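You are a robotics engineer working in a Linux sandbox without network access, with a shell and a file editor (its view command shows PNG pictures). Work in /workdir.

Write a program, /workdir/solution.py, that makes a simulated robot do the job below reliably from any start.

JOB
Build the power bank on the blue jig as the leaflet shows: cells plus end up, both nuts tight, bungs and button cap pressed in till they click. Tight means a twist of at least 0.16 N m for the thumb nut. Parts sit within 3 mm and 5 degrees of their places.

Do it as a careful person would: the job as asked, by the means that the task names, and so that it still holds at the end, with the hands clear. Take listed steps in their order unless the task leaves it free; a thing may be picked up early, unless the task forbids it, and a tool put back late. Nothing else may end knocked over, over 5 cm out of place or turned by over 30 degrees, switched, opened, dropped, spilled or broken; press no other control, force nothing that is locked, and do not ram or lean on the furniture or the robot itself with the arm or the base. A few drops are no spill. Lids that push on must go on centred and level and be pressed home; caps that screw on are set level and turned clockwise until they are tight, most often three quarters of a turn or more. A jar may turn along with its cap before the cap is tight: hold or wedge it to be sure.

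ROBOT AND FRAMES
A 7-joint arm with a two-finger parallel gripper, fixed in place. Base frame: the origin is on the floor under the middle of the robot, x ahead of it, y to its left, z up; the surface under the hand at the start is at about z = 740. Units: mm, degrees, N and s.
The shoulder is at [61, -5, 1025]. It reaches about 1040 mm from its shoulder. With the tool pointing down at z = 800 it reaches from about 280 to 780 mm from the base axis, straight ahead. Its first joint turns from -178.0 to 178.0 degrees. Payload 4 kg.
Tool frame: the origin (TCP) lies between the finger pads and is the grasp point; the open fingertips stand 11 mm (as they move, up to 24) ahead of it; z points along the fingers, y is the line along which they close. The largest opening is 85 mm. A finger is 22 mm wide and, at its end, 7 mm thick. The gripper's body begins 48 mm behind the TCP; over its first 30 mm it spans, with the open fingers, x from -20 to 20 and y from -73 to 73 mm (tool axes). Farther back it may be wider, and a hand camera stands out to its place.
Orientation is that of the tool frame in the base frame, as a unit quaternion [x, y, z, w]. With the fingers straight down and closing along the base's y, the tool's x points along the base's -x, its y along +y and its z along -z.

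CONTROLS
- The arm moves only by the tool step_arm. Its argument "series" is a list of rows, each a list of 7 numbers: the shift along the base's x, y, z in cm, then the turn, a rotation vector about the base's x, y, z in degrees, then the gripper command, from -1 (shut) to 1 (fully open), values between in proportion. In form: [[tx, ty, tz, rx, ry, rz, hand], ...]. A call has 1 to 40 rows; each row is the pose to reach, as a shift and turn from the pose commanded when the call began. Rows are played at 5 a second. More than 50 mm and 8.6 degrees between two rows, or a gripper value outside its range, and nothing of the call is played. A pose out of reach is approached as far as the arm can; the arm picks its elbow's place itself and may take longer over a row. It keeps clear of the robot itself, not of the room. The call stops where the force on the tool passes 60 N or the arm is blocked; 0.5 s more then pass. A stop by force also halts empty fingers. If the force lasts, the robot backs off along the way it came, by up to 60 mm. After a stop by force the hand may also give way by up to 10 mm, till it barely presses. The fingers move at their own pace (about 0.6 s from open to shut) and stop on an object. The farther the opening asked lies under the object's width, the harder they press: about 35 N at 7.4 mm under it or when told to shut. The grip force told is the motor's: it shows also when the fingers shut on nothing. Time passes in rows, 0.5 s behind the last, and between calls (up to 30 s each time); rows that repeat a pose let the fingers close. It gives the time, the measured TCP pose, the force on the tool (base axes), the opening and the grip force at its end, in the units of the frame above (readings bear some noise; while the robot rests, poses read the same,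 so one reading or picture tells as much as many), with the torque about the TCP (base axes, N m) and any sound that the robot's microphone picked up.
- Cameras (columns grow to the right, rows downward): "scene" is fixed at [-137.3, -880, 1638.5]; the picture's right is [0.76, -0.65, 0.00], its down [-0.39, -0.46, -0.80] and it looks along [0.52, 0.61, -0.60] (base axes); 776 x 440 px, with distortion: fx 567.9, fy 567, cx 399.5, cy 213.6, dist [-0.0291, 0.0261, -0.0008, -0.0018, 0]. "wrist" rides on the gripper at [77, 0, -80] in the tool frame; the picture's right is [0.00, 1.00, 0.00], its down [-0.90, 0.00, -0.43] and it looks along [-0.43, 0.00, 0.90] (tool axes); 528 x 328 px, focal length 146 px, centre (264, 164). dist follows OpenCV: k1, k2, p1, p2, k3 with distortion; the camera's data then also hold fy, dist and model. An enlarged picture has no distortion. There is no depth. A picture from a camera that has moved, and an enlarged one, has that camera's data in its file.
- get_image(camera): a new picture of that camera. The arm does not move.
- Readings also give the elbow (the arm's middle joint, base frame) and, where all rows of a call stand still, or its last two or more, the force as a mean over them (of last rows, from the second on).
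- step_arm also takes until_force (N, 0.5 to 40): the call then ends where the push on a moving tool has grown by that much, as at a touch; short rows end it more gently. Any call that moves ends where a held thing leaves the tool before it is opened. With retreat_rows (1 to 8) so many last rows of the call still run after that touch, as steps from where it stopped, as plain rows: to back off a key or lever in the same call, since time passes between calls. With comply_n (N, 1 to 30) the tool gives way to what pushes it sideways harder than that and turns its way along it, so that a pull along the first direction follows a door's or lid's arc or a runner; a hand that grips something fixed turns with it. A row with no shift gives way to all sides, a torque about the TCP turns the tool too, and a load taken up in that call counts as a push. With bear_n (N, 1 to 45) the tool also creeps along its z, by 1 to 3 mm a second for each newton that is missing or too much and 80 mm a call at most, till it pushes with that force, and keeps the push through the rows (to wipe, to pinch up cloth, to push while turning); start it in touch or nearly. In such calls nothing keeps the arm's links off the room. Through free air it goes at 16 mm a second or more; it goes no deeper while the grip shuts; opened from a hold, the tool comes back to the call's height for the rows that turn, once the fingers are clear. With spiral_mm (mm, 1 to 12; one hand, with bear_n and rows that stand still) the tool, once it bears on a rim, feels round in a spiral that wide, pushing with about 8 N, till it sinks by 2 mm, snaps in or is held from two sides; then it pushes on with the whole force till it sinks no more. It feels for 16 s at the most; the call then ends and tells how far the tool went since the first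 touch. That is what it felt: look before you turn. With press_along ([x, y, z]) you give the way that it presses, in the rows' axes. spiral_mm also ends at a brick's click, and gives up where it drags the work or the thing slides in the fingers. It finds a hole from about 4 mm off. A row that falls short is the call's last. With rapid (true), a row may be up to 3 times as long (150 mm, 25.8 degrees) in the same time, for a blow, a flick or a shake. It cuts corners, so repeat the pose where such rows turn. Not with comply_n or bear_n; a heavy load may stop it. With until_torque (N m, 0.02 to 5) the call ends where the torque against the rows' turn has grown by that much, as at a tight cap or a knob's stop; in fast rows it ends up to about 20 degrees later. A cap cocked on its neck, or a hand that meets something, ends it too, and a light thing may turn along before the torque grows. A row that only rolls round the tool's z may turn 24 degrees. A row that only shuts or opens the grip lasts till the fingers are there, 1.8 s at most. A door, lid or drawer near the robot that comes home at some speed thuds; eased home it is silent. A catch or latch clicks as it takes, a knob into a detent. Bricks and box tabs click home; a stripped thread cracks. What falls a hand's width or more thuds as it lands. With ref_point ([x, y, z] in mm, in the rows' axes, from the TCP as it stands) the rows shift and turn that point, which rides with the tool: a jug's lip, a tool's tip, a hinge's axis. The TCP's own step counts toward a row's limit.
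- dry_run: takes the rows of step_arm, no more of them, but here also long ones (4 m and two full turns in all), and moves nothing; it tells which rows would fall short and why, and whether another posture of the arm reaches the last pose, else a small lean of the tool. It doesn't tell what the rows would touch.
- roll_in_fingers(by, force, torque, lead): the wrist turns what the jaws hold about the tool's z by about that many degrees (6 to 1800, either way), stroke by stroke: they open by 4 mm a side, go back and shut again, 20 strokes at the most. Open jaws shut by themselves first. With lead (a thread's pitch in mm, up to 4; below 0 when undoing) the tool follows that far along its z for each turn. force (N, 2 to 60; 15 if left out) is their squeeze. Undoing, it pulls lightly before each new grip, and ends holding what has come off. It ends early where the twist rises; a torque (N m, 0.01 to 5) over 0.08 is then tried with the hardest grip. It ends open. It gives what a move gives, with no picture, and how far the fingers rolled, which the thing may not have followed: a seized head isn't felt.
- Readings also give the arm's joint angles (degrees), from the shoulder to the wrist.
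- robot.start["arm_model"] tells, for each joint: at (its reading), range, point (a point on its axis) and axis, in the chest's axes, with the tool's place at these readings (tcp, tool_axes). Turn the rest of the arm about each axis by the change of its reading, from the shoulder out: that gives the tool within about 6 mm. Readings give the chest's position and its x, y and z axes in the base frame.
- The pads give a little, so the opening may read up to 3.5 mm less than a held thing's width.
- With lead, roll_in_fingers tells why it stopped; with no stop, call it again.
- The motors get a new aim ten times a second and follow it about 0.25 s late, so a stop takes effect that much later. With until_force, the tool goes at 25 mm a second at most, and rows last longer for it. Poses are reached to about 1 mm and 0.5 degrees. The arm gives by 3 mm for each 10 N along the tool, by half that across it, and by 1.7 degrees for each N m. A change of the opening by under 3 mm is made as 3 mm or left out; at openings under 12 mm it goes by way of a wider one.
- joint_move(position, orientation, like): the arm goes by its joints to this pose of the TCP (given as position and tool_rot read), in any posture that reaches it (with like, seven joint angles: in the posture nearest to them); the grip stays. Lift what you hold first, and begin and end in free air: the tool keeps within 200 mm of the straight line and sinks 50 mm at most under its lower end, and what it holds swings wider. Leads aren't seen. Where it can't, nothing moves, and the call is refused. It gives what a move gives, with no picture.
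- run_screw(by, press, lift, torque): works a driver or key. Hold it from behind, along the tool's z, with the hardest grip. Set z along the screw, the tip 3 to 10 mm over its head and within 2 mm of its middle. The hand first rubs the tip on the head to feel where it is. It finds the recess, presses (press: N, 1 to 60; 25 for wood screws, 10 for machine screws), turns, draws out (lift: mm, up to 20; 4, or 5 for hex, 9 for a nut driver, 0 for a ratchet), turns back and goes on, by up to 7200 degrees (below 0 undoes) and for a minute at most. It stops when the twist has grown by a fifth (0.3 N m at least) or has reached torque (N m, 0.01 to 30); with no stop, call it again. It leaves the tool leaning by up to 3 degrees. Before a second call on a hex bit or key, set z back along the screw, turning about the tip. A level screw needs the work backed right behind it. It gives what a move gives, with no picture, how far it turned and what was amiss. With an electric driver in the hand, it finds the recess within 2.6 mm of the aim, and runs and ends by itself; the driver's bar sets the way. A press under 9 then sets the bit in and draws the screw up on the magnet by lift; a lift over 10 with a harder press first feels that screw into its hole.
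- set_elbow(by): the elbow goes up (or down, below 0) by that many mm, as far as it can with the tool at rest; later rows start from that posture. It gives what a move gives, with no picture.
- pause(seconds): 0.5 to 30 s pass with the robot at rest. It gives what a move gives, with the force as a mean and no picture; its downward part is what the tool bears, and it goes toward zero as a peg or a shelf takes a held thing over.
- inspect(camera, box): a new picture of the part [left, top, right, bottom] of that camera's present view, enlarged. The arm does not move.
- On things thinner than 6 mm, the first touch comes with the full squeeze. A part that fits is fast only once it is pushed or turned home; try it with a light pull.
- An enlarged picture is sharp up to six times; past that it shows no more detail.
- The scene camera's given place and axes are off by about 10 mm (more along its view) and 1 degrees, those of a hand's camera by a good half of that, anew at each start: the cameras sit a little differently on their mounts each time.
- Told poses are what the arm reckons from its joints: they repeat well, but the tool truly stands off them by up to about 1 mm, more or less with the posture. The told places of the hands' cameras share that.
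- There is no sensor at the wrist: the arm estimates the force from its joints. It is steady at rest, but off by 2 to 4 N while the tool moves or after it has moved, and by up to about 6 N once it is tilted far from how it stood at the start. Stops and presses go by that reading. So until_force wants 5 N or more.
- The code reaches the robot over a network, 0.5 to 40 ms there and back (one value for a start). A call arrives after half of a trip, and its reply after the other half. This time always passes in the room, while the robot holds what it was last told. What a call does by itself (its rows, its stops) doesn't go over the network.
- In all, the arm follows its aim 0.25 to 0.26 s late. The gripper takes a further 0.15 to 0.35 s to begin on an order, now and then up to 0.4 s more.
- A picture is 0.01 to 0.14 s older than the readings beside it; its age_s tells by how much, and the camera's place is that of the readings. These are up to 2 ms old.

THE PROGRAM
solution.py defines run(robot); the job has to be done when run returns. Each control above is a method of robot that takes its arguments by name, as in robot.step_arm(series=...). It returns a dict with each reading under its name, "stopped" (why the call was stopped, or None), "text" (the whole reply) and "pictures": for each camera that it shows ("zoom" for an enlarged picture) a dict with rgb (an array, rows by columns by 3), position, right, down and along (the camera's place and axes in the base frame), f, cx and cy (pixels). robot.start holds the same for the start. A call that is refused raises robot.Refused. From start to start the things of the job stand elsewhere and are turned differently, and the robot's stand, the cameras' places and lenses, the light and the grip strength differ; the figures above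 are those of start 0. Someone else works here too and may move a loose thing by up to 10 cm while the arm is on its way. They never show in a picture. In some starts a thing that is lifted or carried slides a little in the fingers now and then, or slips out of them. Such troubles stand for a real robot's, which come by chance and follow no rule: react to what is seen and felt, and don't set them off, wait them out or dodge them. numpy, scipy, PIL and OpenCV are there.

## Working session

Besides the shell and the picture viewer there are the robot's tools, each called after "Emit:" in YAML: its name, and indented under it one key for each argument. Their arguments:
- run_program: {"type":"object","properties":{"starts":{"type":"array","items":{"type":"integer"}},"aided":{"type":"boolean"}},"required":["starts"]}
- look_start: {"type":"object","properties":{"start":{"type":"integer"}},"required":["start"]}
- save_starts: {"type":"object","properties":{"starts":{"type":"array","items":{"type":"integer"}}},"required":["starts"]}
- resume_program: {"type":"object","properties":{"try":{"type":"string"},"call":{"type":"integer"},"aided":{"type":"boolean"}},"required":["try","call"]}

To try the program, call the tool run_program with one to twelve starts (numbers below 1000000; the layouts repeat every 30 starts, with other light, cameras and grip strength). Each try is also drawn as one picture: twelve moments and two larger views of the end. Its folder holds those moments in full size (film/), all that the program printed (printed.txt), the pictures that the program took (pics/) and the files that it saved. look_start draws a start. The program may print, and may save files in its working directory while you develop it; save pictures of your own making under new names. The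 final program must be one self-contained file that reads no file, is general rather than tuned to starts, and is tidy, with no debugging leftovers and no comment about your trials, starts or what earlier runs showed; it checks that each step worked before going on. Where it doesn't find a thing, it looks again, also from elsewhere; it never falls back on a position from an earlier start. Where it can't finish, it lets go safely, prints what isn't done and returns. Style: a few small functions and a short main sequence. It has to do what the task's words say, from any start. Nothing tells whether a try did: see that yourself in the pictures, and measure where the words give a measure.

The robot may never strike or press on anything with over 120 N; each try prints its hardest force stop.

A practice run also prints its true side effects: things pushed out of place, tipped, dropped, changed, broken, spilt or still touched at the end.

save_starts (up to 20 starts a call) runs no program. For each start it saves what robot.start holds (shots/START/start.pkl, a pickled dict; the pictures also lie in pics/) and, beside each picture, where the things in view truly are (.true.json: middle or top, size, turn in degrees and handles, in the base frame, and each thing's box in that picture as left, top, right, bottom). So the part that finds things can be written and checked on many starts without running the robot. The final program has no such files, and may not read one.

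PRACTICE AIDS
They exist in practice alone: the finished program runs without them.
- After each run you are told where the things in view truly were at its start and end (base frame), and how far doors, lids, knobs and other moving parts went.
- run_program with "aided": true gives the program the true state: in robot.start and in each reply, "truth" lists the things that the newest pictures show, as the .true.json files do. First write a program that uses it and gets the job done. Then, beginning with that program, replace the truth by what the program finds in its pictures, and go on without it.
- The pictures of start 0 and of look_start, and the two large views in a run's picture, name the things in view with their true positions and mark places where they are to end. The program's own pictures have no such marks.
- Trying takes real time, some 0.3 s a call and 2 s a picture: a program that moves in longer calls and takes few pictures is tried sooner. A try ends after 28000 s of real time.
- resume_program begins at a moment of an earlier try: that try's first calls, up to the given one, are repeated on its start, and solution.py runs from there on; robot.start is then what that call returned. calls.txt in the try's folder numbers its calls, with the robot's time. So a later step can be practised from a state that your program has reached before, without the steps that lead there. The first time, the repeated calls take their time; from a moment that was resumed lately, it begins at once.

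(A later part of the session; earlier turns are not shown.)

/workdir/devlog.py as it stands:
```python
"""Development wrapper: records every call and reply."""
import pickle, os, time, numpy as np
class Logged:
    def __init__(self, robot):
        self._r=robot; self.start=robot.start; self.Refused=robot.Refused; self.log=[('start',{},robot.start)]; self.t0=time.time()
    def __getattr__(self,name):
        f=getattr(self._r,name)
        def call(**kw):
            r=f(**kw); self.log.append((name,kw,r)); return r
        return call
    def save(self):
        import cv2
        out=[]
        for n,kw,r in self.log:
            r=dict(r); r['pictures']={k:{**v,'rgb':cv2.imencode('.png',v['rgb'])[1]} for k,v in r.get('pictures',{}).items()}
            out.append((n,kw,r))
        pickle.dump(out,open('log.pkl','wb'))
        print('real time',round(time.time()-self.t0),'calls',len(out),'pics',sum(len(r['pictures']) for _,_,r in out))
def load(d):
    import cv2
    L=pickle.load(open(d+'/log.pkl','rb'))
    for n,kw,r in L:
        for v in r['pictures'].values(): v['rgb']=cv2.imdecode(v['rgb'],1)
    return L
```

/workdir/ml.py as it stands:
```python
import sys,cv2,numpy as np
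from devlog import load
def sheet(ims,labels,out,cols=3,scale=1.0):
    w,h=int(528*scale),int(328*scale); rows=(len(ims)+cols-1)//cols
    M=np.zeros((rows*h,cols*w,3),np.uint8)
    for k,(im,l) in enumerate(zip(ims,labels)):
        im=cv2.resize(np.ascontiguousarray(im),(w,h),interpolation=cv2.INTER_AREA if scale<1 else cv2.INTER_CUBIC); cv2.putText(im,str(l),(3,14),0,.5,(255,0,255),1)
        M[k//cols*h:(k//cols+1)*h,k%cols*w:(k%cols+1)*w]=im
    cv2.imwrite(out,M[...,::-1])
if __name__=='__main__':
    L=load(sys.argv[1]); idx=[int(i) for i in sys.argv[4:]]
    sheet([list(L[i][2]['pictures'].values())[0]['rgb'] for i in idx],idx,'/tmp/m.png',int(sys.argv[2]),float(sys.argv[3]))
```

View /tmp/m.png

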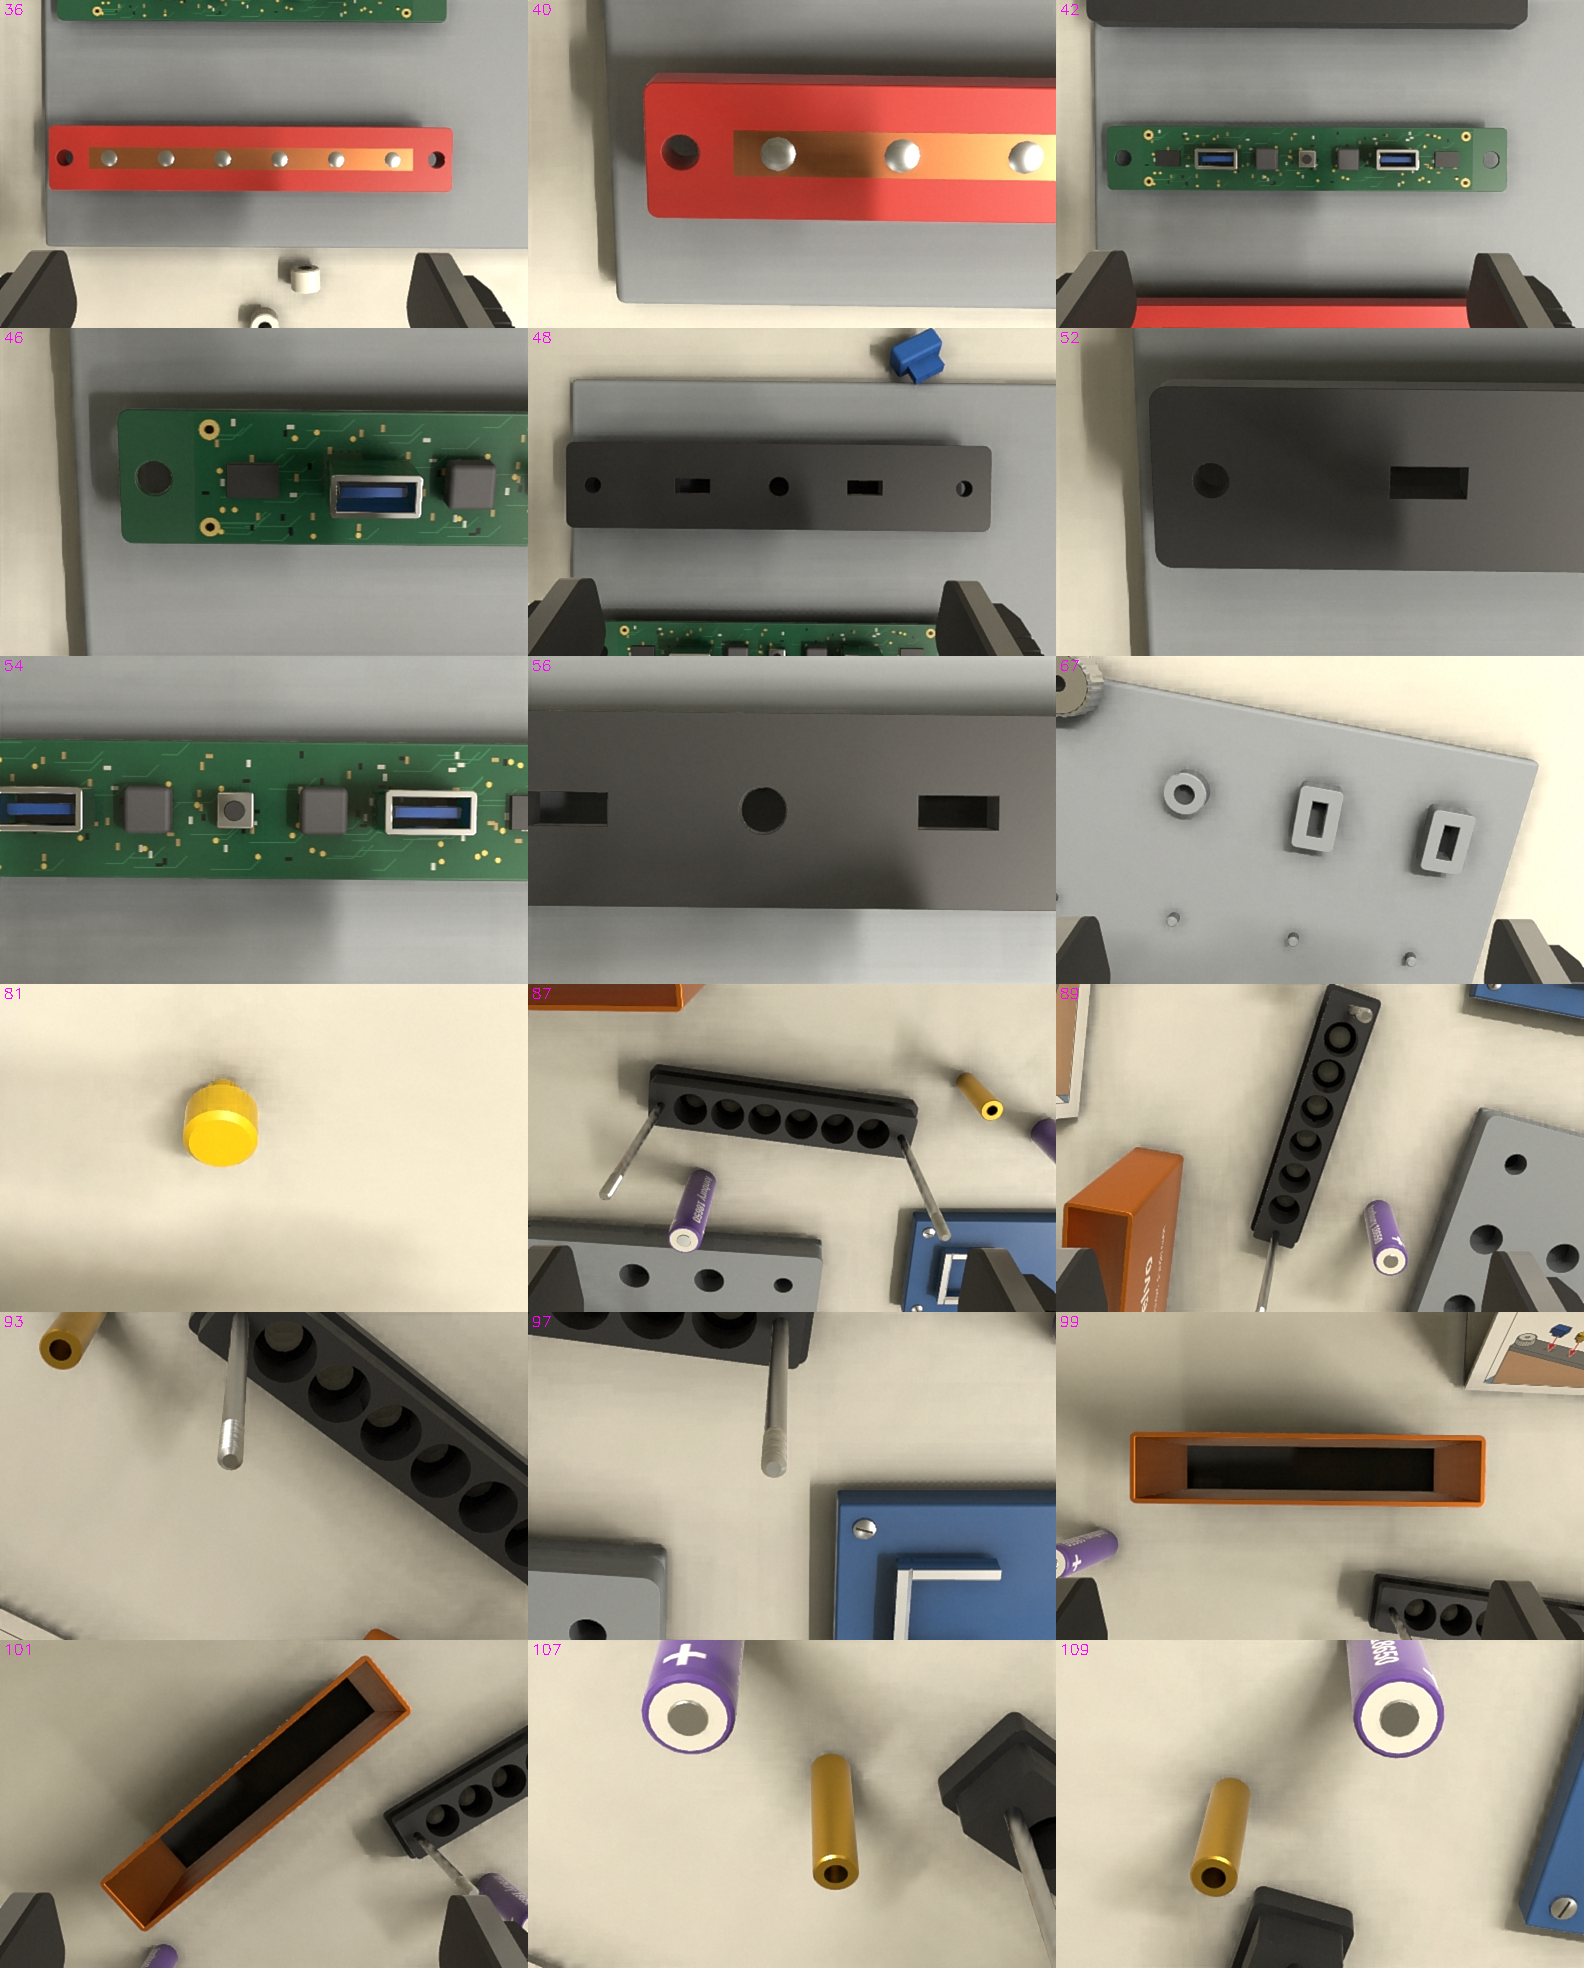

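Emit:
save_starts:
  starts: [10,11,12,13,14,15,16,17,18,19]

```text
shots/10: start.pkl, pics/000_scene.true.json, pics/000_wrist.true.json
shots/11: start.pkl, pics/000_scene.true.json, pics/000_wrist.true.json
shots/12: start.pkl, pics/000_scene.true.json, pics/000_wrist.true.json
shots/13: start.pkl, pics/000_scene.true.json, pics/000_wrist.true.json
shots/14: start.pkl, pics/000_scene.true.json, pics/000_wrist.true.json
shots/15: start.pkl, pics/000_scene.true.json, pics/000_wrist.true.json
shots/16: start.pkl, pics/000_scene.true.json, pics/000_wrist.true.json
shots/17: start.pkl, pics/000_scene.true.json, pics/000_wrist.true.json
shots/18: start.pkl, pics/000_scene.true.json, pics/000_wrist.true.json
shots/19: start.pkl, pics/000_scene.true.json, pics/000_wrist.true.json
```

```bash
cd /workdir; cat > tr.py <<'E'
import json,numpy as np
def truth(s):
    seen={}
    for c in ['scene','wrist']:
        for th in json.load(open(f'shots/{s}/pics/000_{c}.true.json'))['things']: seen[(th['name'],tuple(th['centre']))]=th
    return [seen[k] for k in sorted(seen)]
if __name__=='__main__':
  for s in range(20):
    o=[]
    for t in truth(s):
        x,y,z=t['centre']; r=np.hypot(x-61,y); az=np.degrees(np.arctan2(y,x-61))
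        if r>715 or t['tilt'] or t['name']=='booster board' or r<330:
            o.append(f"{t['name'].split()[1]}({x:.0f},{y:.0f}) r{r:.0f}"+(f" rel{(t['yaw']-az+90)%180-90:.0f}" if t['size'][0]>100 else '')+(f" TILT{t['tilt']}" if t['tilt'] else ''))
    print(s,'; '.join(o))
E
python3 tr.py
cat > cal0.py <<'E'
import cv2,numpy as np
from devlog import load
from scipy.spatial.transform import Rotation as Rot
from scipy.optimize import least_squares
L=load('runs/006_start0')
N=Rot.from_matrix(np.array([[0,1,0],[-.90286,0,-.42993],[-.42993,0,.90286]]).T)
views=[];st=None
for i,(n,kw,r) in enumerate(L):
    if 'position' in r: st=r
    if n=='inspect':
        v=r['pictures']['zoom']; Rc=Rot.from_matrix(np.array([v['right'],v['down'],v['along']]).T)
        views.append(dict(i=i,p=np.array(st['position']),R=Rc*N.inv(),**v))
def proj(v,P,h):
    Rc=v['R']*Rot.from_rotvec(h[3:6])*N; c=v['p']+v['R'].apply(np.array([77,0,-80])+h[:3])
    q=Rc.inv().apply(P-c); return q[:,:2]/q[:,2:]*v['f']*(1+h[6])+[v['cx'],v['cy']]
S0=np.array([[550+a,b,752.] for a in(-35,35) for b in(-98,98)])
obs=[]
for v in views[:13]:
    im=v['rgb'].astype(float); blue=(im[...,2]-im[...,0])/(im.sum(2)+30)>.1
    n,lab,stt,cen=cv2.connectedComponentsWithStats((~blue).astype(np.uint8))
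    for k,uv in enumerate(proj(v,S0,np.zeros(7))):
        c=[j for j in range(1,n) if 40<stt[j,4]<500 and np.linalg.norm(cen[j]-uv)<30]
        if c: obs.append((v,k,cen[c[0]]))
def res(x,freef):
    h=x[:7].copy(); h[6]*=freef
    return np.concatenate([proj(v,x[7:].reshape(4,3)[k:k+1],h)[0]-uv for v,k,uv in obs])
for ff in (0,1):
    s=least_squares(res,np.r_[np.zeros(7),S0.ravel()],args=(ff,),x_scale='jac')
    print(len(obs),s.x[:3].round(2),np.degrees(s.x[3:6]).round(2),s.x[6],s.fun.std()); print(s.x[7:].reshape(4,3).round(2))
    if ff==0:
      for v in views[:13]: print(v['i'],np.round([s.fun[2*j:2*j+2] for j,o in enumerate(obs) if o[0] is v],1).tolist())
E
python3 cal0.py
```

```text
0 board(588,-220) r571 rel-67; sleeve(755,313) r761 rel66; spacer(473,-243) r478 TILT90; cell(707,442) r783; nut(750,-232) r727
1 board(524,-152) r487 rel-71; sleeve(750,245) r731 rel56; cell(741,426) r802
2 board(588,-120) r540 rel-77; sleeve(698,391) r747 rel49; cradle(565,562) r755 rel-72; spacer(472,-276) r495 TILT90; spacer(751,-352) r775; cell(328,186) r325; nut(702,-307) r711 TILT33
3 board(588,-120) r540 rel-77; sleeve(700,479) r799 rel-29
4 board(588,-170) r554 rel-72
5 board(593,-207) r571 rel-68; sleeve(828,360) r847 rel24; cell(678,422) r748
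6 board(622,-150) r581 rel-79; pillar(805,463) r876; cell(699,530) r829
7 board(495,-135) r455 rel-59; sleeve(723,412) r780 rel42; spacer(364,-83) r314 TILT90; nut(847,-264) r829
8 board(588,-20) r527 rel-88; sleeve(802,568) r934 rel2; cradle(666,458) r759 rel70; spacer(345,1) r284; cell(596,479) r718
9 board(588,-120) r540 rel-77; sleeve(813,409) r856 rel-9; spacer(335,-92) r289; cell(638,508) r769; cell(734,249) r718; nut(785,-255) r768
10 board(588,-70) r532 rel-82; sleeve(755,527) r871 rel20; cell(659,578) r832; cell(716,314) r726; nut(830,-121) r778
11 board(588,-20) r527 rel-88; sleeve(695,533) r828 rel58; spacer(742,-282) r737; cell(535,625) r784; cell(630,493) r753; nut(775,-51) r716
12 board(588,-120) r540 rel-77; pillar(646,463) r746; spacer(344,-122) r308; spacer(785,-305) r786; cell(728,261) r716; cell(803,427) r856
13 board(623,-78) r567 rel-84; pillar(646,439) r731; sleeve(788,509) r887 rel-6; cell(668,596) r851; nut(786,-118) r735
14 board(597,-108) r547 rel-74; sleeve(754,410) r805 rel81; cell(631,486) r749; cell(742,259) r729; nut(721,-390) r767
15 board(588,-70) r532 rel-82; pillar(750,269) r740; sleeve(753,481) r843 rel-21; spacer(344,118) r307; cell(548,584) r760; cell(721,559) r865
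16 board(588,-120) r540 rel-77; sleeve(719,401) r771 rel65; spacer(287,6) r226; nut(826,-294) r820
17 board(588,-220) r571 rel-67; sleeve(781,386) r817 rel23
18 board(538,-338) r585 rel-57; spacer(416,-257) r438 TILT180; spacer(594,-517) r743; cell(816,218) r786; nut(632,-461) r734
19 board(638,-170) r602 rel-74; sleeve(846,378) r871 rel-25; spacer(787,-339) r801
43 [-0.75  5.7   2.67] [ 0.24 -0.93 -0.52] -6494.243880999475 0.2412650602974548
[[512.77 -91.68 752.37]
 [512.5  100.18 752.88]
 [579.76 -91.51 752.55]
 [579.27 100.28 752.83]]
4 [[0.2, 0.4], [0.3, -0.2], [0.4, -0.2]]
6 [[0.2, 0.0], [0.2, 0.0], [0.3, 0.0]]
8 [[0.1, -0.1], [-0.1, 0.1], [-0.4, -0.0]]
11 [[-0.2, 0.0], [0.2, 0.1], [-0.3, 0.0], [0.0, 0.1]]
14 [[-0.4, -0.4], [-0.1, -0.1]]
16 [[0.2, -0.4], [0.5, -0.2], [0.3, -0.4], [0.4, 0.1]]
18 [[0.1, 0.2], [-0.0, 0.4], [0.1, 0.2], [-0.1, 0.3]]
21 [[-0.1, -0.2], [-0.1, -0.2]]
24 [[-0.1, 0.2], [-0.0, 0.3], [-0.5, 0.7], [-0.2, 0.3]]
26 [[-0.2, -0.0], [-0.0, 0.4], [-0.4, -0.1], [-0.0, 0.2]]
28 [[0.4, -0.1], [0.1, -0.1], [0.2, -0.2], [0.3, -0.1]]
30 [[-0.0, -0.0], [0.0, 0.0], [-0.1, -0.3], [-0.1, -0.1]]
32 [[-0.1, -0.3], [-0.3, -0.4]]
43 [-0.62  5.75  2.63] [ 0.25 -0.95 -0.48] 0.008991644494491975 0.2314595251463793
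[[512.97 -90.95 752.2 ]
 [512.8   99.41 752.7 ]
 [579.49 -90.84 752.39]
 [579.08  99.51 752.69]]
```

```bash
cd /workdir; cat >> cal0.py <<'E'
print()
for v in views[::3]: print(v['i'],v['p'].round(),(v['position']-v['p']-v['R'].apply([77,0,-80])).round(2))
E
python3 cal0.py | tail -16; python3 -c "
import pickle,numpy as np
from scipy.spatial.transform import Rotation as Rot
N=Rot.from_matrix(np.array([[0,1,0],[-.90286,0,-.42993],[-.42993,0,.90286]]).T)
for s in range(20):
    d=pickle.load(open(f'shots/{s}/start.pkl','rb')); v=d['pictures']['wrist']
    R=Rot.from_matrix(np.array([v['right'],v['down'],v['along']]).T)*N.inv()
    m=d['arm_model']
    print(s,(v['position']-d['position']-R.apply([77,0,-80])).round(1), (np.array(m['tcp'])+d['chest position']-d['position']).round(1), np.round(m['point'][1],1))
"
```

```text
4 [560.   1. 853.] [-0.79  0.58 -0.41]
11 [602.   0. 942.] [-1.08  0.7  -0.03]
18 [548.   2. 891.] [-0.68  0.62 -0.11]
26 [555. -27. 889.] [-1.02  1.05 -0.12]
32 [562. -73. 892.] [-1.05  1.04 -0.36]
40 [ 501. -165.  818.] [-1.13  0.51 -0.33]
46 [ 566. -165.  813.] [-1.16  0.56 -0.47]
52 [ 631. -165.  816.] [-1.04  0.99 -0.05]
58 [ 687. -276.  812.] [-1.41  0.74 -0.47]
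64 [ 746. -215.  812.] [-0.77  0.84 -0.32]
72 [ 446. -235.  812.] [-0.99  0.54 -0.08]
81 [348. -20. 822.] [-0.98  0.93 -0.32]
89 [666. 188. 958.] [-0.79  0.88 -0.34]
95 [654. 134. 933.] [-1.12  0.75 -0.12]
101 [738. 311. 956.] [-1.24  0.78 -0.3 ]
109 [666.  51. 891.] [-0.89  1.11 -0.03]
0 [-0.8  0.8 -0.3] [-0.2  0.  -0.3] [60.7 -5.3  0. ]
1 [ 1.8  0.  -0. ] [ 0.3 -0.2  0. ] [62.1 -4.9  0. ]
2 [-0.2  1.2 -0. ] [0.3 0.  0.2] [56.7 -4.2  0. ]
3 [ 1.6 -0.6 -0.2] [0.  0.  0.2] [64.4  3.1  0. ]
4 [-0.7  1.  -0. ] [0.2 0.1 0.1] [61.3 -5.2  0. ]
5 [-0.9  1.   0. ] [ 0.  0. -0.] [58.7 -5.2  0. ]
6 [-0.2 -1.5 -0.2] [0.1 0.1 0.1] [64.5  3.   0. ]
7 [-0.6 -0.5 -0. ] [ 0.2  0.4 -0. ] [58. -5.  0.]
8 [ 0.8  1.6 -0.2] [ 0.1  0.  -0.1] [64.1 -3.5  0. ]
9 [-1.2 -0.5 -0. ] [ 0.3 -0.   0.1] [57.8 -4.9  0. ]
10 [ 1.7  0.2 -0.3] [-0.1  0.1 -0.1] [57.3 -4.6  0. ]
11 [ 1.5 -0.2  0.1] [-0.2  0.   0.2] [60.2 -5.4  0. ]
12 [-0.1 -1.  -0.2] [ 0.  -0.2  0.1] [63.7 -3.9  0. ]
13 [ 1.6 -0.1  0. ] [-0.1  0.   0.2] [60.1 -5.4  0. ]
14 [ 0.3 -1.   0.1] [ 0.1 -0.1  0. ] [56.3 -3.9  0. ]
15 [ 0.5  1.2 -0.2] [0.1 0.  0. ] [64.1 -3.4  0. ]
16 [-0.1  1.4 -0.1] [ 0.1 -0.2  0.1] [60.7 -5.3  0. ]
17 [ 1.5 -0.1 -0.5] [-0.1  0.2 -0.1] [56.4 -4.   0. ]
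18 [0.1 1.1 0. ] [-0.1  0.   0. ] [58.2 -5.1  0. ]
19 [ 1.  -1.9 -0.3] [ 0.1  0.  -0.1] [55.8 -3.4  0. ]
```

```bash
cd /workdir; cat > cal1.py <<'E'
exec(open('cal0.py').read().split('for ff in')[0])
st=None;q={}
for i,(n,kw,r) in enumerate(L):
    if 'position' in r: st=r
    q[i]=st
for mode in 'abcd':
    for v in views:
        Rc=Rot.from_matrix(np.array([v['right'],v['down'],v['along']]).T)*N.inv()
        v['R']=Rc if mode in 'ab' else Rot.from_quat(q[v['i']]['tool_rot'])
        v['p']=np.array(q[v['i']]['position']) if mode in 'ac' else v['position']-v['R'].apply([77,0,-80])
    s=least_squares(res,np.r_[np.zeros(7),S0.ravel()],args=(0,),x_scale='jac')
    print(mode,s.x[:3].round(2),np.degrees(s.x[3:6]).round(2),s.fun.std()); print(s.x[7:].reshape(4,3).round(2).tolist())
print(q[20]['tool_rot'],q[20]['position'],views[3]['position'],views[3]['right'],q[20]['joint angles'])
E
python3 cal1.py
```

```text
a [-0.75  5.7   2.67] [ 0.24 -0.93 -0.52] 0.2412650602974548
[[512.77, -91.68, 752.37], [512.5, 100.18, 752.88], [579.76, -91.51, 752.55], [579.27, 100.28, 752.83]]
b [-0.72  5.81  1.34] [ 0.16 -0.84 -0.28] 0.24171343425635303
[[511.39, -91.02, 752.82], [511.88, 101.4, 753.05], [578.49, -91.1, 753.07], [578.89, 101.21, 753.1]]
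c [-1.35  4.96  2.34] [ 0.16 -0.78 -0.77] 0.2705506876212922
[[512.84, -91.72, 752.38], [511.93, 100.22, 752.9], [579.82, -91.3, 752.48], [578.7, 100.55, 752.87]]
d [-1.67  4.83  1.19] [ 0.03 -0.63 -0.57] 0.36027574784864175
[[511.35, -90.92, 752.76], [511.18, 101.42, 753.01], [578.37, -90.73, 752.9], [578.1, 101.5, 753.11]]
[0.767, 0.642, -0.002, -0.001] [559.4, 51.2, 942.7] [6.7870e+02 9.0000e-01 1.0219e+03] [ 0.001  -1.      0.0015] [-4.5, 32.5, -16.7, 83.3, 9.7, 65.8, 66.1]
```

```bash
mkdir -p /workdir/src; cd /workdir; cat > src/10_geom.py <<'E'
# ---------------------------------------------------------------- geometry

UP = np.array([0.0, 0.0, 1.0])
ALL = slice(None)


def frame(place=(0, 0, 0), turn=(0, 0, 0)):
    """A 4 x 4 pose from a place and a rotation vector in degrees."""
    pose = np.eye(4)
    pose[:3, :3] = Rotation.from_rotvec(turn, degrees=True).as_matrix()
    pose[:3, 3] = place
    return pose


def carry(pose, points):
    return np.asarray(points, float) @ pose[:3, :3].T + pose[:3, 3]


def nudged(pose, shift=(0, 0, 0), turn=(0, 0, 0)):
    """The pose shifted, and turned about its own origin, both in the base's axes."""
    out = frame(pose[:3, 3] + shift, turn)
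    out[:3, :3] = out[:3, :3] @ pose[:3, :3]
    return out


def turn_between(start, end):
    return Rotation.from_matrix(end[:3, :3] @ start[:3, :3].T).as_rotvec(degrees=True)


def heading(vector):
    return np.degrees(np.arctan2(vector[1], vector[0]))


def angle(a, b):
    return np.degrees(np.arccos(np.clip(a @ b / norm(a) / norm(b), -1, 1)))


def ring(length, width, radius, z, x=0.0, y=0.0):
    """A level rectangle with rounded corners."""
    steps = 7 if radius > 1.6 else 3
    points = [(x + sx * (length / 2 - radius) + radius * np.cos(a),
               y + sy * (width / 2 - radius) + radius * np.sin(a), z)
              for k, (sx, sy) in enumerate(((1, 1), (-1, 1), (-1, -1), (1, -1)))
              for a in np.linspace(k, k + 1, steps) * np.pi / 2]
    return np.array(points)


def circle(diameter, z, x=0.0, y=0.0):
    a = np.linspace(0, 2 * np.pi, 32, endpoint=False)
    return np.c_[x + diameter / 2 * np.cos(a), y + diameter / 2 * np.sin(a), np.full(32, z)]


def block(length, width, radius, low, high, x=0.0, y=0.0, bevel=0.0):
    """The corners of a convex body with a rounded footprint and bevelled rims."""
    inner = (length - 2 * bevel, width - 2 * bevel, max(radius - bevel, 0))
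    return np.vstack([ring(*inner, low, x, y), ring(length, width, radius, low + bevel, x, y),
                      ring(length, width, radius, high - bevel, x, y), ring(*inner, high, x, y)])


def drum(diameter, low, high, x=0.0, y=0.0, bevel=0.0):
    return np.vstack([circle(diameter - 2 * bevel, low, x, y), circle(diameter, low + bevel, x, y),
                      circle(diameter, high - bevel, x, y), circle(diameter - 2 * bevel, high, x, y)])
E
cat > meas.py <<'E'
"""Offline: measure the parts' dimensions from logged views."""
import cv2,numpy as np
from numpy.linalg import norm,inv
from scipy.spatial.transform import Rotation
from scipy.optimize import least_squares
from devlog import load
from ml import sheet
exec(open('/workdir/src/10_geom.py').read())
NOM=np.eye(4); NOM[:3,:3]=np.array([[0,1,0],[-.90286,0,-.42993],[-.42993,0,.90286]]).T; NOM[:3,3]=77,0,-80
class V:
    def __init__(s,i,pic,st):
        s.i=i; s.rgb=pic['rgb']; s.f=pic['f']; s.c=np.array([pic['cx'],pic['cy']]); s.opening=st['opening']
        s.tool=np.eye(4); s.tool[:3,3]=st['position']
        s.tool[:3,:3]=Rotation.from_matrix(np.array([pic['right'],pic['down'],pic['along']]).T@NOM[:3,:3].T).as_matrix()
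        s.smooth=cv2.GaussianBlur(s.rgb.astype(np.float32),(0,0),.8); s.set(NOM); s.k=1
    def set(s,mount): s.cam=s.tool@mount; s.back=inv(s.cam)
    def project(s,P):
        q=carry(s.back,P); return q[...,:2]/q[...,2:]*s.f*s.k+s.c
def views(d):
    out={};st=None
    for i,(n,kw,r) in enumerate(load(d)):
        if 'position' in r: st=r
        for k,p in r['pictures'].items():
            if k!='scene' and kw.get('camera','wrist')=='wrist': out[i]=V(i,p,st)
    return out
def outline(shape,pose,v,gap=4):
    """returns (loop id, i0, i1, t), px, normals"""
    bodies,marks=shape; allp=np.vstack(bodies+marks); offs=np.cumsum([0]+[len(b) for b in bodies+marks])
    px=v.project(carry(pose,allp)); loops=[]
    for k in range(len(offs)-1):
        idx=np.arange(offs[k],offs[k+1])
        loops.append(idx[cv2.convexHull(px[idx].astype(np.float32),returnPoints=False)[:,0]])
    out=[]
    for k,l in enumerate(loops):
        a,b=l,np.roll(l,-1); d=px[b]-px[a]; ln=norm(d,axis=1); cum=np.r_[0,np.cumsum(ln)]
        s=np.arange(gap/2,cum[-1],gap); j=np.searchsorted(cum,s)-1; t=(s-cum[j])/ln[j]
        p=px[a[j]]+t[:,None]*d[j]; n=np.c_[d[j,1],-d[j,0]]/ln[j,None]
        ok=(p>4).all(1)&(p<[524,324]).all(1)
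        if k<len(bodies):
            for m in range(len(bodies)):
                if m!=k:
                    h=px[loops[m]]; e=np.roll(h,-1,0)-h; nn=np.c_[e[:,1],-e[:,0]]/(norm(e,axis=1)[:,None]+1e-9)
                    ok&=((p[:,None]-h)*nn).sum(2).max(1)>-.5
        out.append((a[j][ok],b[j][ok],t[ok],p[ok],n[ok]))
    return [np.concatenate(o) for o in zip(*out)]
def match(v,p,n,reach):
    s=np.arange(-2*reach-1,2*reach+1.1,.5); q=(p[:,None]+s[:,None]*n[:,None]).astype(np.float32)-.5*PIX
    im=cv2.remap(v.smooth,q[...,0],q[...,1],cv2.INTER_LINEAR,borderMode=cv2.BORDER_REPLICATE)
    g=norm(im[:,2:]-im[:,:-2],axis=2); s=s[1:-1]
    j=np.argmax((g*np.exp(-.5*(s/reach)**2))[:,1:-1],1)+1; r=np.arange(len(j))
    for _ in range(2):
        j=np.clip(j+(g[r,j+1]>g[r,j])-((g[r,j-1]>g[r,j])&(g[r,j+1]<=g[r,j])),1,len(s)-2)
    a,b,c=g[r,j-1],g[r,j],g[r,j+1]; off=s[j]+.5*np.clip(.5*(a-c)/np.minimum(a-2*b+c,-1e-6),-1,1)
    return p+off[:,None]*n, b/(b+8)
PIX=1
def measure(make,dims,pose,vs,free=(1,1,1,0,0,1),fix=(),reaches=(8,5,3,2,1.5,1.5),mount=None,name='/tmp/m.png',loose=0):
    keys=[k for k in dims if k not in fix]; dims=dict(dims); free=np.array(free,float); e=np.zeros((len(vs),2))
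    for it,reach in enumerate(reaches):
        M=[]
        for v in vs:
            a,b,t,p,n=outline(make(**dims),pose,v); q,w=match(v,p,n,reach); M.append((a,b,t[:,None],q,n,w))
        def res(x):
            d={**dims,**dict(zip(keys,x[12:12+len(keys)]))}; sh=make(**d); P=np.vstack(sh[0]+sh[1]); T=nudged(pose,x[:3]*free[:3],x[3:6]*free[3:])
            P=carry(T,P); o=[]; ee=x[12+len(keys):].reshape(-1,2)
            for v,(a,b,t,q,n,w),e1 in zip(vs,M,ee):
                if mount is not None: v.set(mount@frame(x[6:9],x[9:12]))
                px=v.project(P)+e1*loose; o.append(((px[a]*(1-t)+px[b]*t-q)*n).sum(1)*w)
            return np.concatenate(o+[x[:12]*.01,(x[12:12+len(keys)]-[dims[k] for k in keys])*(.3 if it>1 else 30),ee.ravel()*.5])
        s=least_squares(res,np.r_[np.zeros(12),[dims[k] for k in keys],e.ravel()],loss='cauchy',f_scale=reach/3); x=s.x; r=res(x)
        pose=nudged(pose,x[:3]*free[:3],x[3:6]*free[3:]); dims.update(zip(keys,x[12:12+len(keys)])); e=x[12+len(keys):].reshape(-1,2)
        if mount is not None: mount=mount@frame(x[6:9],x[9:12])
    print({k:round(float(v),2) for k,v in dims.items()},'at',pose[:3,3].round(2),'yaw',round(heading(pose[:3,0]),2),'tilt',round(angle(pose[:3,2],UP),2),'mad',np.median(abs(r)).round(2))
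    if loose: print('   view shifts',(e*loose).round(1).tolist())
    ims=[]
    for v,e1 in zip(vs,e):
        im=v.rgb.copy()
        for p in outline(make(**dims),pose,v)[3]+e1*loose: cv2.circle(im,tuple(((p-.5*PIX)*16).astype(int)),6,(255,0,255),-1,cv2.LINE_AA,4)
        ims.append(im)
    return dims,pose,mount,ims
E
cat > m1.py <<'E'
from meas import *
import meas,pickle
W=views('runs/006_start0')
mount=frame([-.75,5.7,2.67])@NOM; mount[:3,:3]=Rotation.from_rotvec([.24,-.93,-.52],degrees=True).as_matrix()@NOM[:3,:3]
def jig(L,Wd,H,sx,sy,sd,sz): return [block(L,Wd,.5,-H,0)],[circle(sd,sz,a*sx,b*sy) for a in(-1,1) for b in(-1,1)]
vs=[W[i] for i in sorted(W) if 3<i<33]
for pix in (0,1):
  meas.PIX=pix
  for k in (1,1.005):
    for v in W.values(): v.set(mount); v.k=k
    d,p,m,ims=measure(jig,dict(L=210,Wd=85,H=12,sx=96,sy=33.5,sd=8,sz=.6),frame([546.1,4.3,752],[0,0,90]),vs,free=(1,1,1,1,1,1),mount=mount)
    print(pix,k,(m[:3,3]-NOM[:3,3]).round(2),turn_between(NOM,m).round(2))
    if k==1 and pix==1: pickle.dump(m,open('/tmp/mount0.pkl','wb')); sheet(ims[:6],range(6),'/tmp/m.png')
E
python3 m1.py
```

```text
{'L': 208.98, 'Wd': 84.38, 'H': 16.64, 'sx': 95.88, 'sy': 33.39, 'sd': 7.57, 'sz': 1.79} at [546.2    4.36 751.48] yaw 90.16 tilt 0.13 mad 0.23
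0 1 [-0.39  5.69  2.53] [ 0.23 -1.01 -0.56]
{'L': 208.13, 'Wd': 84.05, 'H': 16.7, 'sx': 95.51, 'sy': 33.26, 'sd': 7.54, 'sz': 1.74} at [546.21   4.34 751.47] yaw 90.15 tilt 0.17 mad 0.23
0 1.005 [-0.24  5.68  2.41] [ 0.23 -1.02 -0.55]
{'L': 208.87, 'Wd': 84.34, 'H': 16.6, 'sx': 95.85, 'sy': 33.4, 'sd': 7.59, 'sz': 1.72} at [546.21   4.41 751.49] yaw 90.15 tilt 0.18 mad 0.22
1 1 [-0.29  5.39  2.72] [ 0.23 -0.97 -0.53]
{'L': 208.01, 'Wd': 84.02, 'H': 16.7, 'sx': 95.48, 'sy': 33.27, 'sd': 7.55, 'sz': 1.69} at [546.22   4.39 751.48] yaw 90.14 tilt 0.21 mad 0.22
1 1.005 [-0.14  5.38  2.6 ] [ 0.23 -0.99 -0.53]
```

View /tmp/m.png

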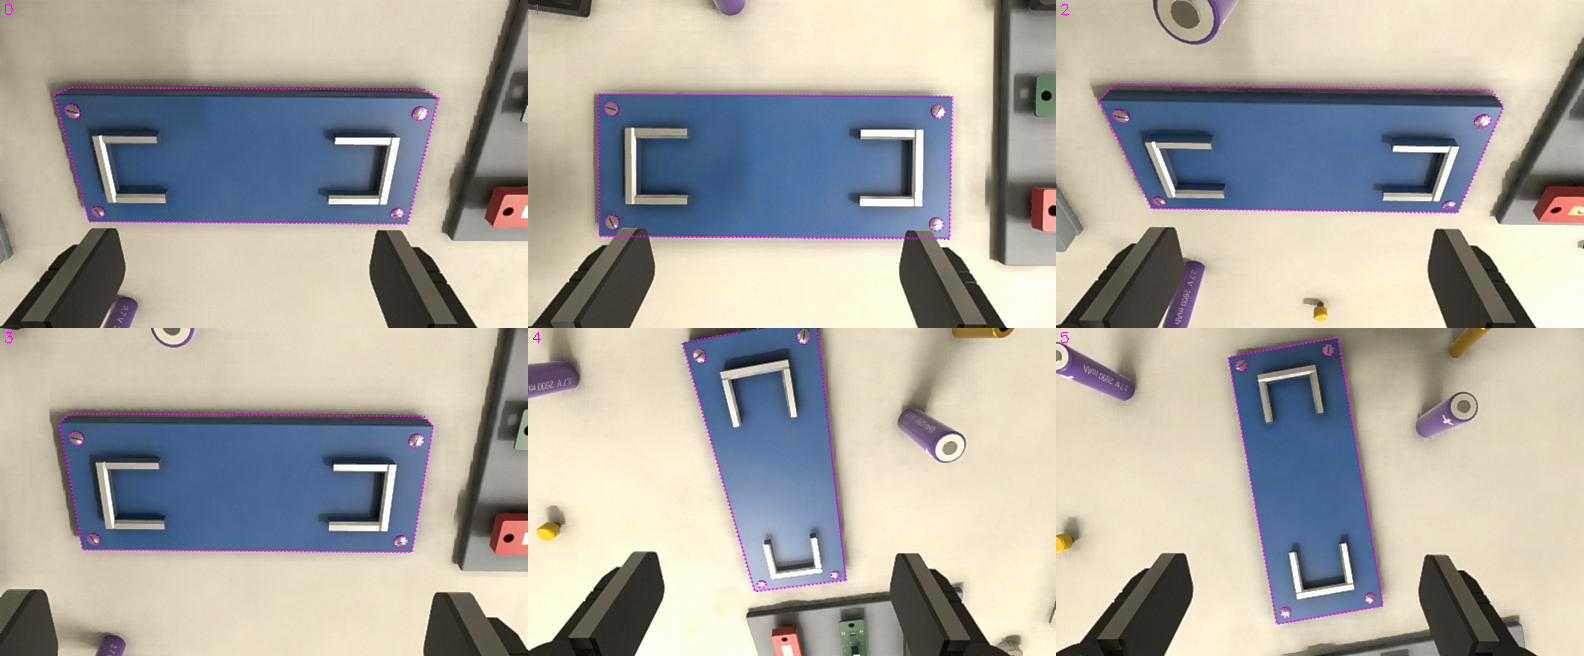

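```bash
cd /workdir; python3 - <<'E'
import re
s=open('meas.py').read()
s=s.replace("    j=np.argmax((g*np.exp(-.5*(s/reach)**2))[:,1:-1],1)+1;","""    gate=1
    if HUE is not None:
        m=tone(im,HUE); m=np.pad(m,((0,0),(3,3)),mode='edge'); gate=np.where(sil[:,None],np.clip(m[:,:-8]-m[:,8:],.02,1),1)
    j=np.argmax((g*gate*np.exp(-.5*(s/reach)**2))[:,1:-1],1)+1;""")
s=s.replace("def match(v,p,n,reach):","""WHITE=np.array([1,.96,.85]); HUE=None
def hs(im):
    c=im/WHITE; a=c[...,0]-(c[...,1]+c[...,2])/2; b=.866*(c[...,1]-c[...,2])
    return np.degrees(np.arctan2(b,a))%360,np.hypot(a,b)/(c.max(-1)+15)
def tone(im,hue):
    h,s=hs(im); return np.clip(s/.35,0,1)*np.clip(2-abs((h-hue+180)%360-180)/20,0,1)
def match(v,p,n,reach,sil):""")
s=s.replace("a,b,t,p,n=outline(make(**dims),pose,v); q,w=match(v,p,n,reach)","sh=make(**dims); a,b,t,p,n=outline(sh,pose,v); q,w=match(v,p+e[len(M)]*loose,n,reach,a<sum(map(len,sh[0])))")
open('meas.py','w').write(s)
E
cat > m2.py <<'E'
from meas import *
import meas,pickle
W=views('runs/006_start0')
mount=pickle.load(open('/tmp/mount0.pkl','rb'))
for v in W.values(): v.set(mount)
for nm,i,(x,y) in (('jig',4,(264,160)),('bar',40,(300,100)),('strip',40,(330,155)),('board',46,(150,100)),('bung',48,(388,25)),('cap',81,(222,130)),('sleeve',101,(85,240)),('sleeve2',89,(70,200)),('pillar',107,(305,160)),('cell',107,(170,10)),('tray',36,(264,80)),('table',81,(400,100)),('lid',56,(330,100))):
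    c=W[i].smooth[y,x]; print(nm,c.round(),np.round(hs(c),2))
def jig(L,Wd,H,sx,sy,sd,sz): return [block(L,Wd,.5,-H,0)],[circle(sd,sz,a*sx,b*sy) for a in(-1,1) for b in(-1,1)]
vs=[W[i] for i in sorted(W) if 3<i<33]
meas.HUE=215
d,p,m,ims=measure(jig,dict(L=209,Wd=85,H=12,sx=96,sy=33.5,sd=7.6,sz=1.6),frame([546.1,4.3,751.5],[0,0,90]),vs,free=(1,1,1,1,1,1),mount=mount)
print((m[:3,3]-NOM[:3,3]).round(2),turn_between(NOM,m).round(2)); pickle.dump(m,open('/tmp/mount0.pkl','wb'))
for v in W.values(): v.set(m)
out=[]
def go(name,hue,make,dims,pose,idx,show,**kw):
    meas.HUE=hue; print(name,end=' '); d,p,_,ims=measure(make,dims,pose,[W[i] for i in idx],**kw); out.extend(ims[k] for k in show)
go('bar',2,lambda L,Wd,H,r,hx,hd:([block(L,Wd,r,-H,0)],[circle(hd,0,hx),circle(hd,0,-hx)]),dict(L=150,Wd=24,H=9,r=2,hx=69,hd=6.5),frame([523,-220,765],[0,0,90]),[36,38,40],[1,2])
go('board',145,lambda L,Wd,H,r,hx,hd:([block(L,Wd,r,-H,0)],[circle(hd,0,hx),circle(hd,0,-hx)]),dict(L=150,Wd=24,H=2,r=2,hx=69,hd=6.5),frame([588,-220,758],[0,0,90]),[42,44,46],[1])
go('lid',None,lambda L,Wd,H,r,hx,hd,cd,sx,sl,sw:([block(L,Wd,r,-H,0)],[ring(L,Wd,r,0),circle(hd,0,hx),circle(hd,0,-hx),circle(cd,0),ring(sl,sw,0,0,sx),ring(sl,sw,0,0,-sx)]),dict(L=158,Wd=32,H=8,r=3,hx=69,hd=6,cd=7.5,sx=32,sl=13,sw=5.5),frame([653,-220,764],[0,0,90]),[48,50,52,56],[1,3])
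go('nut',None,lambda D,H,hd,td:([drum(D,-H,0,bevel=.8)],[circle(hd,0),circle(td,0)]),dict(D=22.5,H=12,hd=5,td=20),frame([750,-232,752]),[60,64],[0])
go('spacer',None,lambda D,H,hd:([drum(D,-H,0)],[circle(hd,0),circle(D,0)]),dict(D=12,H=9,hd=6),frame([453,-226,749]),[72,74],[0])
go('pillar',42,lambda D,H,hd,b:([drum(D,-H,0,bevel=b)],[circle(hd,0)]),dict(D=12,H=46,hd=6,b=.8),frame([681,88,786]),[107,109,87],[0])
go('cell',270,lambda D,H,wd,bd,bz:([drum(D,-H,0,bevel=.6)],[circle(wd,0),circle(bd,bz)]),dict(D=18,H=64,wd=15,bd=8,bz=1),frame([648,33,804]),[107,109,14,16],[0],fix=('H',))
go('sleeve',22,lambda L,Wd,H,r,t:([block(L,Wd,r,-H,0)],[ring(L-2*t,Wd-2*t,.5,0)]),dict(L=158,Wd=32,H=91,r=2,t=2),frame([755,313,831],[0,0,90]),[99,101,103],[2])
def cradle(L,Wd,H,L2,W2,H2,pd,pitch,rx,rd,rh):
    return [block(L,Wd,3,0,H),block(L2,W2,2,H,H2),drum(rd,H2,rh,rx,bevel=.8),drum(rd,H2,rh,-rx,bevel=.8)],[circle(pd,H2,pitch*(k-2.5)) for k in range(6)]
go('cradle',None,cradle,dict(L=158,Wd=32,H=8,L2=152,W2=26,H2=22,pd=19.4,pitch=21,rx=69,rd=5,rh=120),frame([664,197,740],[0,0,82]),[85,87,89,91,93,95,97],[1,3,4,5,6])
sheet(out,range(len(out)),'/tmp/m.png')
E
python3 m2.py
```

```text
jig [ 72. 101. 141.] [219.42   0.46]
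bar [202.  67.  57.] [1.06 0.62]
strip [116.  68.  36.] [22.33  0.49]
board [42. 74. 50.] [148.09   0.33]
bung [ 60. 106. 173.] [219.59   0.58]
cap [255. 254. 111.] [63.58  0.46]
sleeve [116. 108.  89.] [45.3   0.08]
sleeve2 [182. 101.  47.] [22.95  0.56]
pillar [142. 105.  32.] [42.18  0.59]
cell [128. 101. 152.] [257.75   0.34]
tray [150. 150. 145.] [2.2249e+02 1.0000e-01]
table [246. 235. 208.] [0.91 0.01]
lid [97. 93. 87.] [2.3415e+02 5.0000e-02]
{'L': 209.56, 'Wd': 84.59, 'H': 11.11, 'sx': 96.11, 'sy': 33.49, 'sd': 7.59, 'sz': 1.82} at [546.21   4.37 751.42] yaw 90.14 tilt 0.1 mad 0.19
[0.14 5.34 2.22] [ 0.23 -1.   -0.56]
bar {'L': 150.2, 'Wd': 24.0, 'H': 8.67, 'r': 2.05, 'hx': 69.16, 'hd': 6.23} at [ 523.37 -220.61  764.33] yaw 90.09 tilt 0.0 mad 0.22
board {'L': 149.99, 'Wd': 23.8, 'H': -0.07, 'r': 1.91, 'hx': 68.96, 'hd': 6.12} at [ 588.31 -220.61  757.76] yaw 90.08 tilt 0.0 mad 0.22
lid {'L': 157.84, 'Wd': 31.97, 'H': -0.2, 'r': 3.05, 'hx': 68.88, 'hd': 6.12, 'cd': 7.34, 'sx': 32.02, 'sl': 13.19, 'sw': 5.59} at [ 653.34 -220.78  763.69] yaw 90.0 tilt 0.0 mad 0.34
nut {'D': 21.03, 'H': 6.73, 'hd': 5.51, 'td': 20.77} at [ 750.17 -232.28  751.03] yaw 1.83 tilt 0.0 mad 0.59
spacer {'D': 11.47, 'H': 10.76, 'hd': 6.03} at [ 453.15 -226.38  748.71] yaw -3.38 tilt 0.0 mad 0.39
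pillar {'D': 11.55, 'H': 46.45, 'hd': 5.96, 'b': 0.61} at [680.73  88.16 785.73] yaw -29.56 tilt 0.0 mad 0.19
cell {'D': 18.1, 'H': 64.0, 'wd': 15.36, 'bd': 7.93, 'bz': 0.31} at [648.29  33.   803.64] yaw 3.2 tilt 0.0 mad 0.33
sleeve Traceback (most recent call last):
  File "/workdir/m2.py", line 24, in <module>
    go('sleeve',22,lambda L,Wd,H,r,t:([block(L,Wd,r,-H,0)],[ring(L-2*t,Wd-2*t,.5,0)]),dict(L=158,Wd=32,H=91,r=2,t=2),frame([755,313,831],[0,0,90]),[99,101,103],[2])
    ~~^^^^^^^^^^^^^^^^^^^^^^^^^^^^^^^^^^^^^^^^^^^^^^^^^^^^^^^^^^^^^^^^^^^^^^^^^^^^^^^^^^^^^^^^^^^^^^^^^^^^^^^^^^^^^^^^^^^^^^^^^^^^^^^^^^^^^^^^^^^^^^^^^^^^^^^^^^^^^^
  File "/workdir/m2.py", line 16, in go
    meas.HUE=hue; print(name,end=' '); d,p,_,ims=measure(make,dims,pose,[W[i] for i in idx],**kw); out.extend(ims[k] for k in show)
                                                 ~~~~~~~^^^^^^^^^^^^^^^^^^^^^^^^^^^^^^^^^^^^^^^^^
  File "/workdir/meas.py", line 78, in measure
    s=least_squares(res,np.r_[np.zeros(12),[dims[k] for k in keys],e.ravel()],loss='cauchy',f_scale=reach/3); x=s.x; r=res(x)
    return func(*args, **kwargs)
    result = trf(vector_fun.fun, vector_fun.jac, x0, f0, J0, lb, ub, ftol, xtol,
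                 gtol, max_nfev, x_scale, loss_function, tr_solver,
                 tr_options.copy(), verbose, callback=callback_wrapped)
    return trf_no_bounds(
        fun, jac, x0, f0, J0, ftol, xtol, gtol, max_nfev, x_scale,
        loss_function, tr_solver, tr_options, verbose, callback=callback)
    f_new = fun(x_new)
    self._update_fun()
    ~~~~~~~~~~~~~~~~^^
    self.f = self.fun_wrapped(xp_copy(self.x))
             ~~~~~~~~~~~~~~~~^^^^^^^^^^^^^^^^^
    return np.atleast_1d(self.fun(x))
                         ~~~~~~~~^^^
    return self.f(x, *self.args, **self.kwargs)
           ~~~~~~^^^^^^^^^^^^^^^^^^^^^^^^^^^^^^
  File "/workdir/meas.py", line 76, in res
    px=v.project(P)+e1*loose; o.append(((px[a]*(1-t)+px[b]*t-q)*n).sum(1)*w)
                                         ~~^^^
IndexError: index 98 is out of bounds for axis 0 with size 60
```

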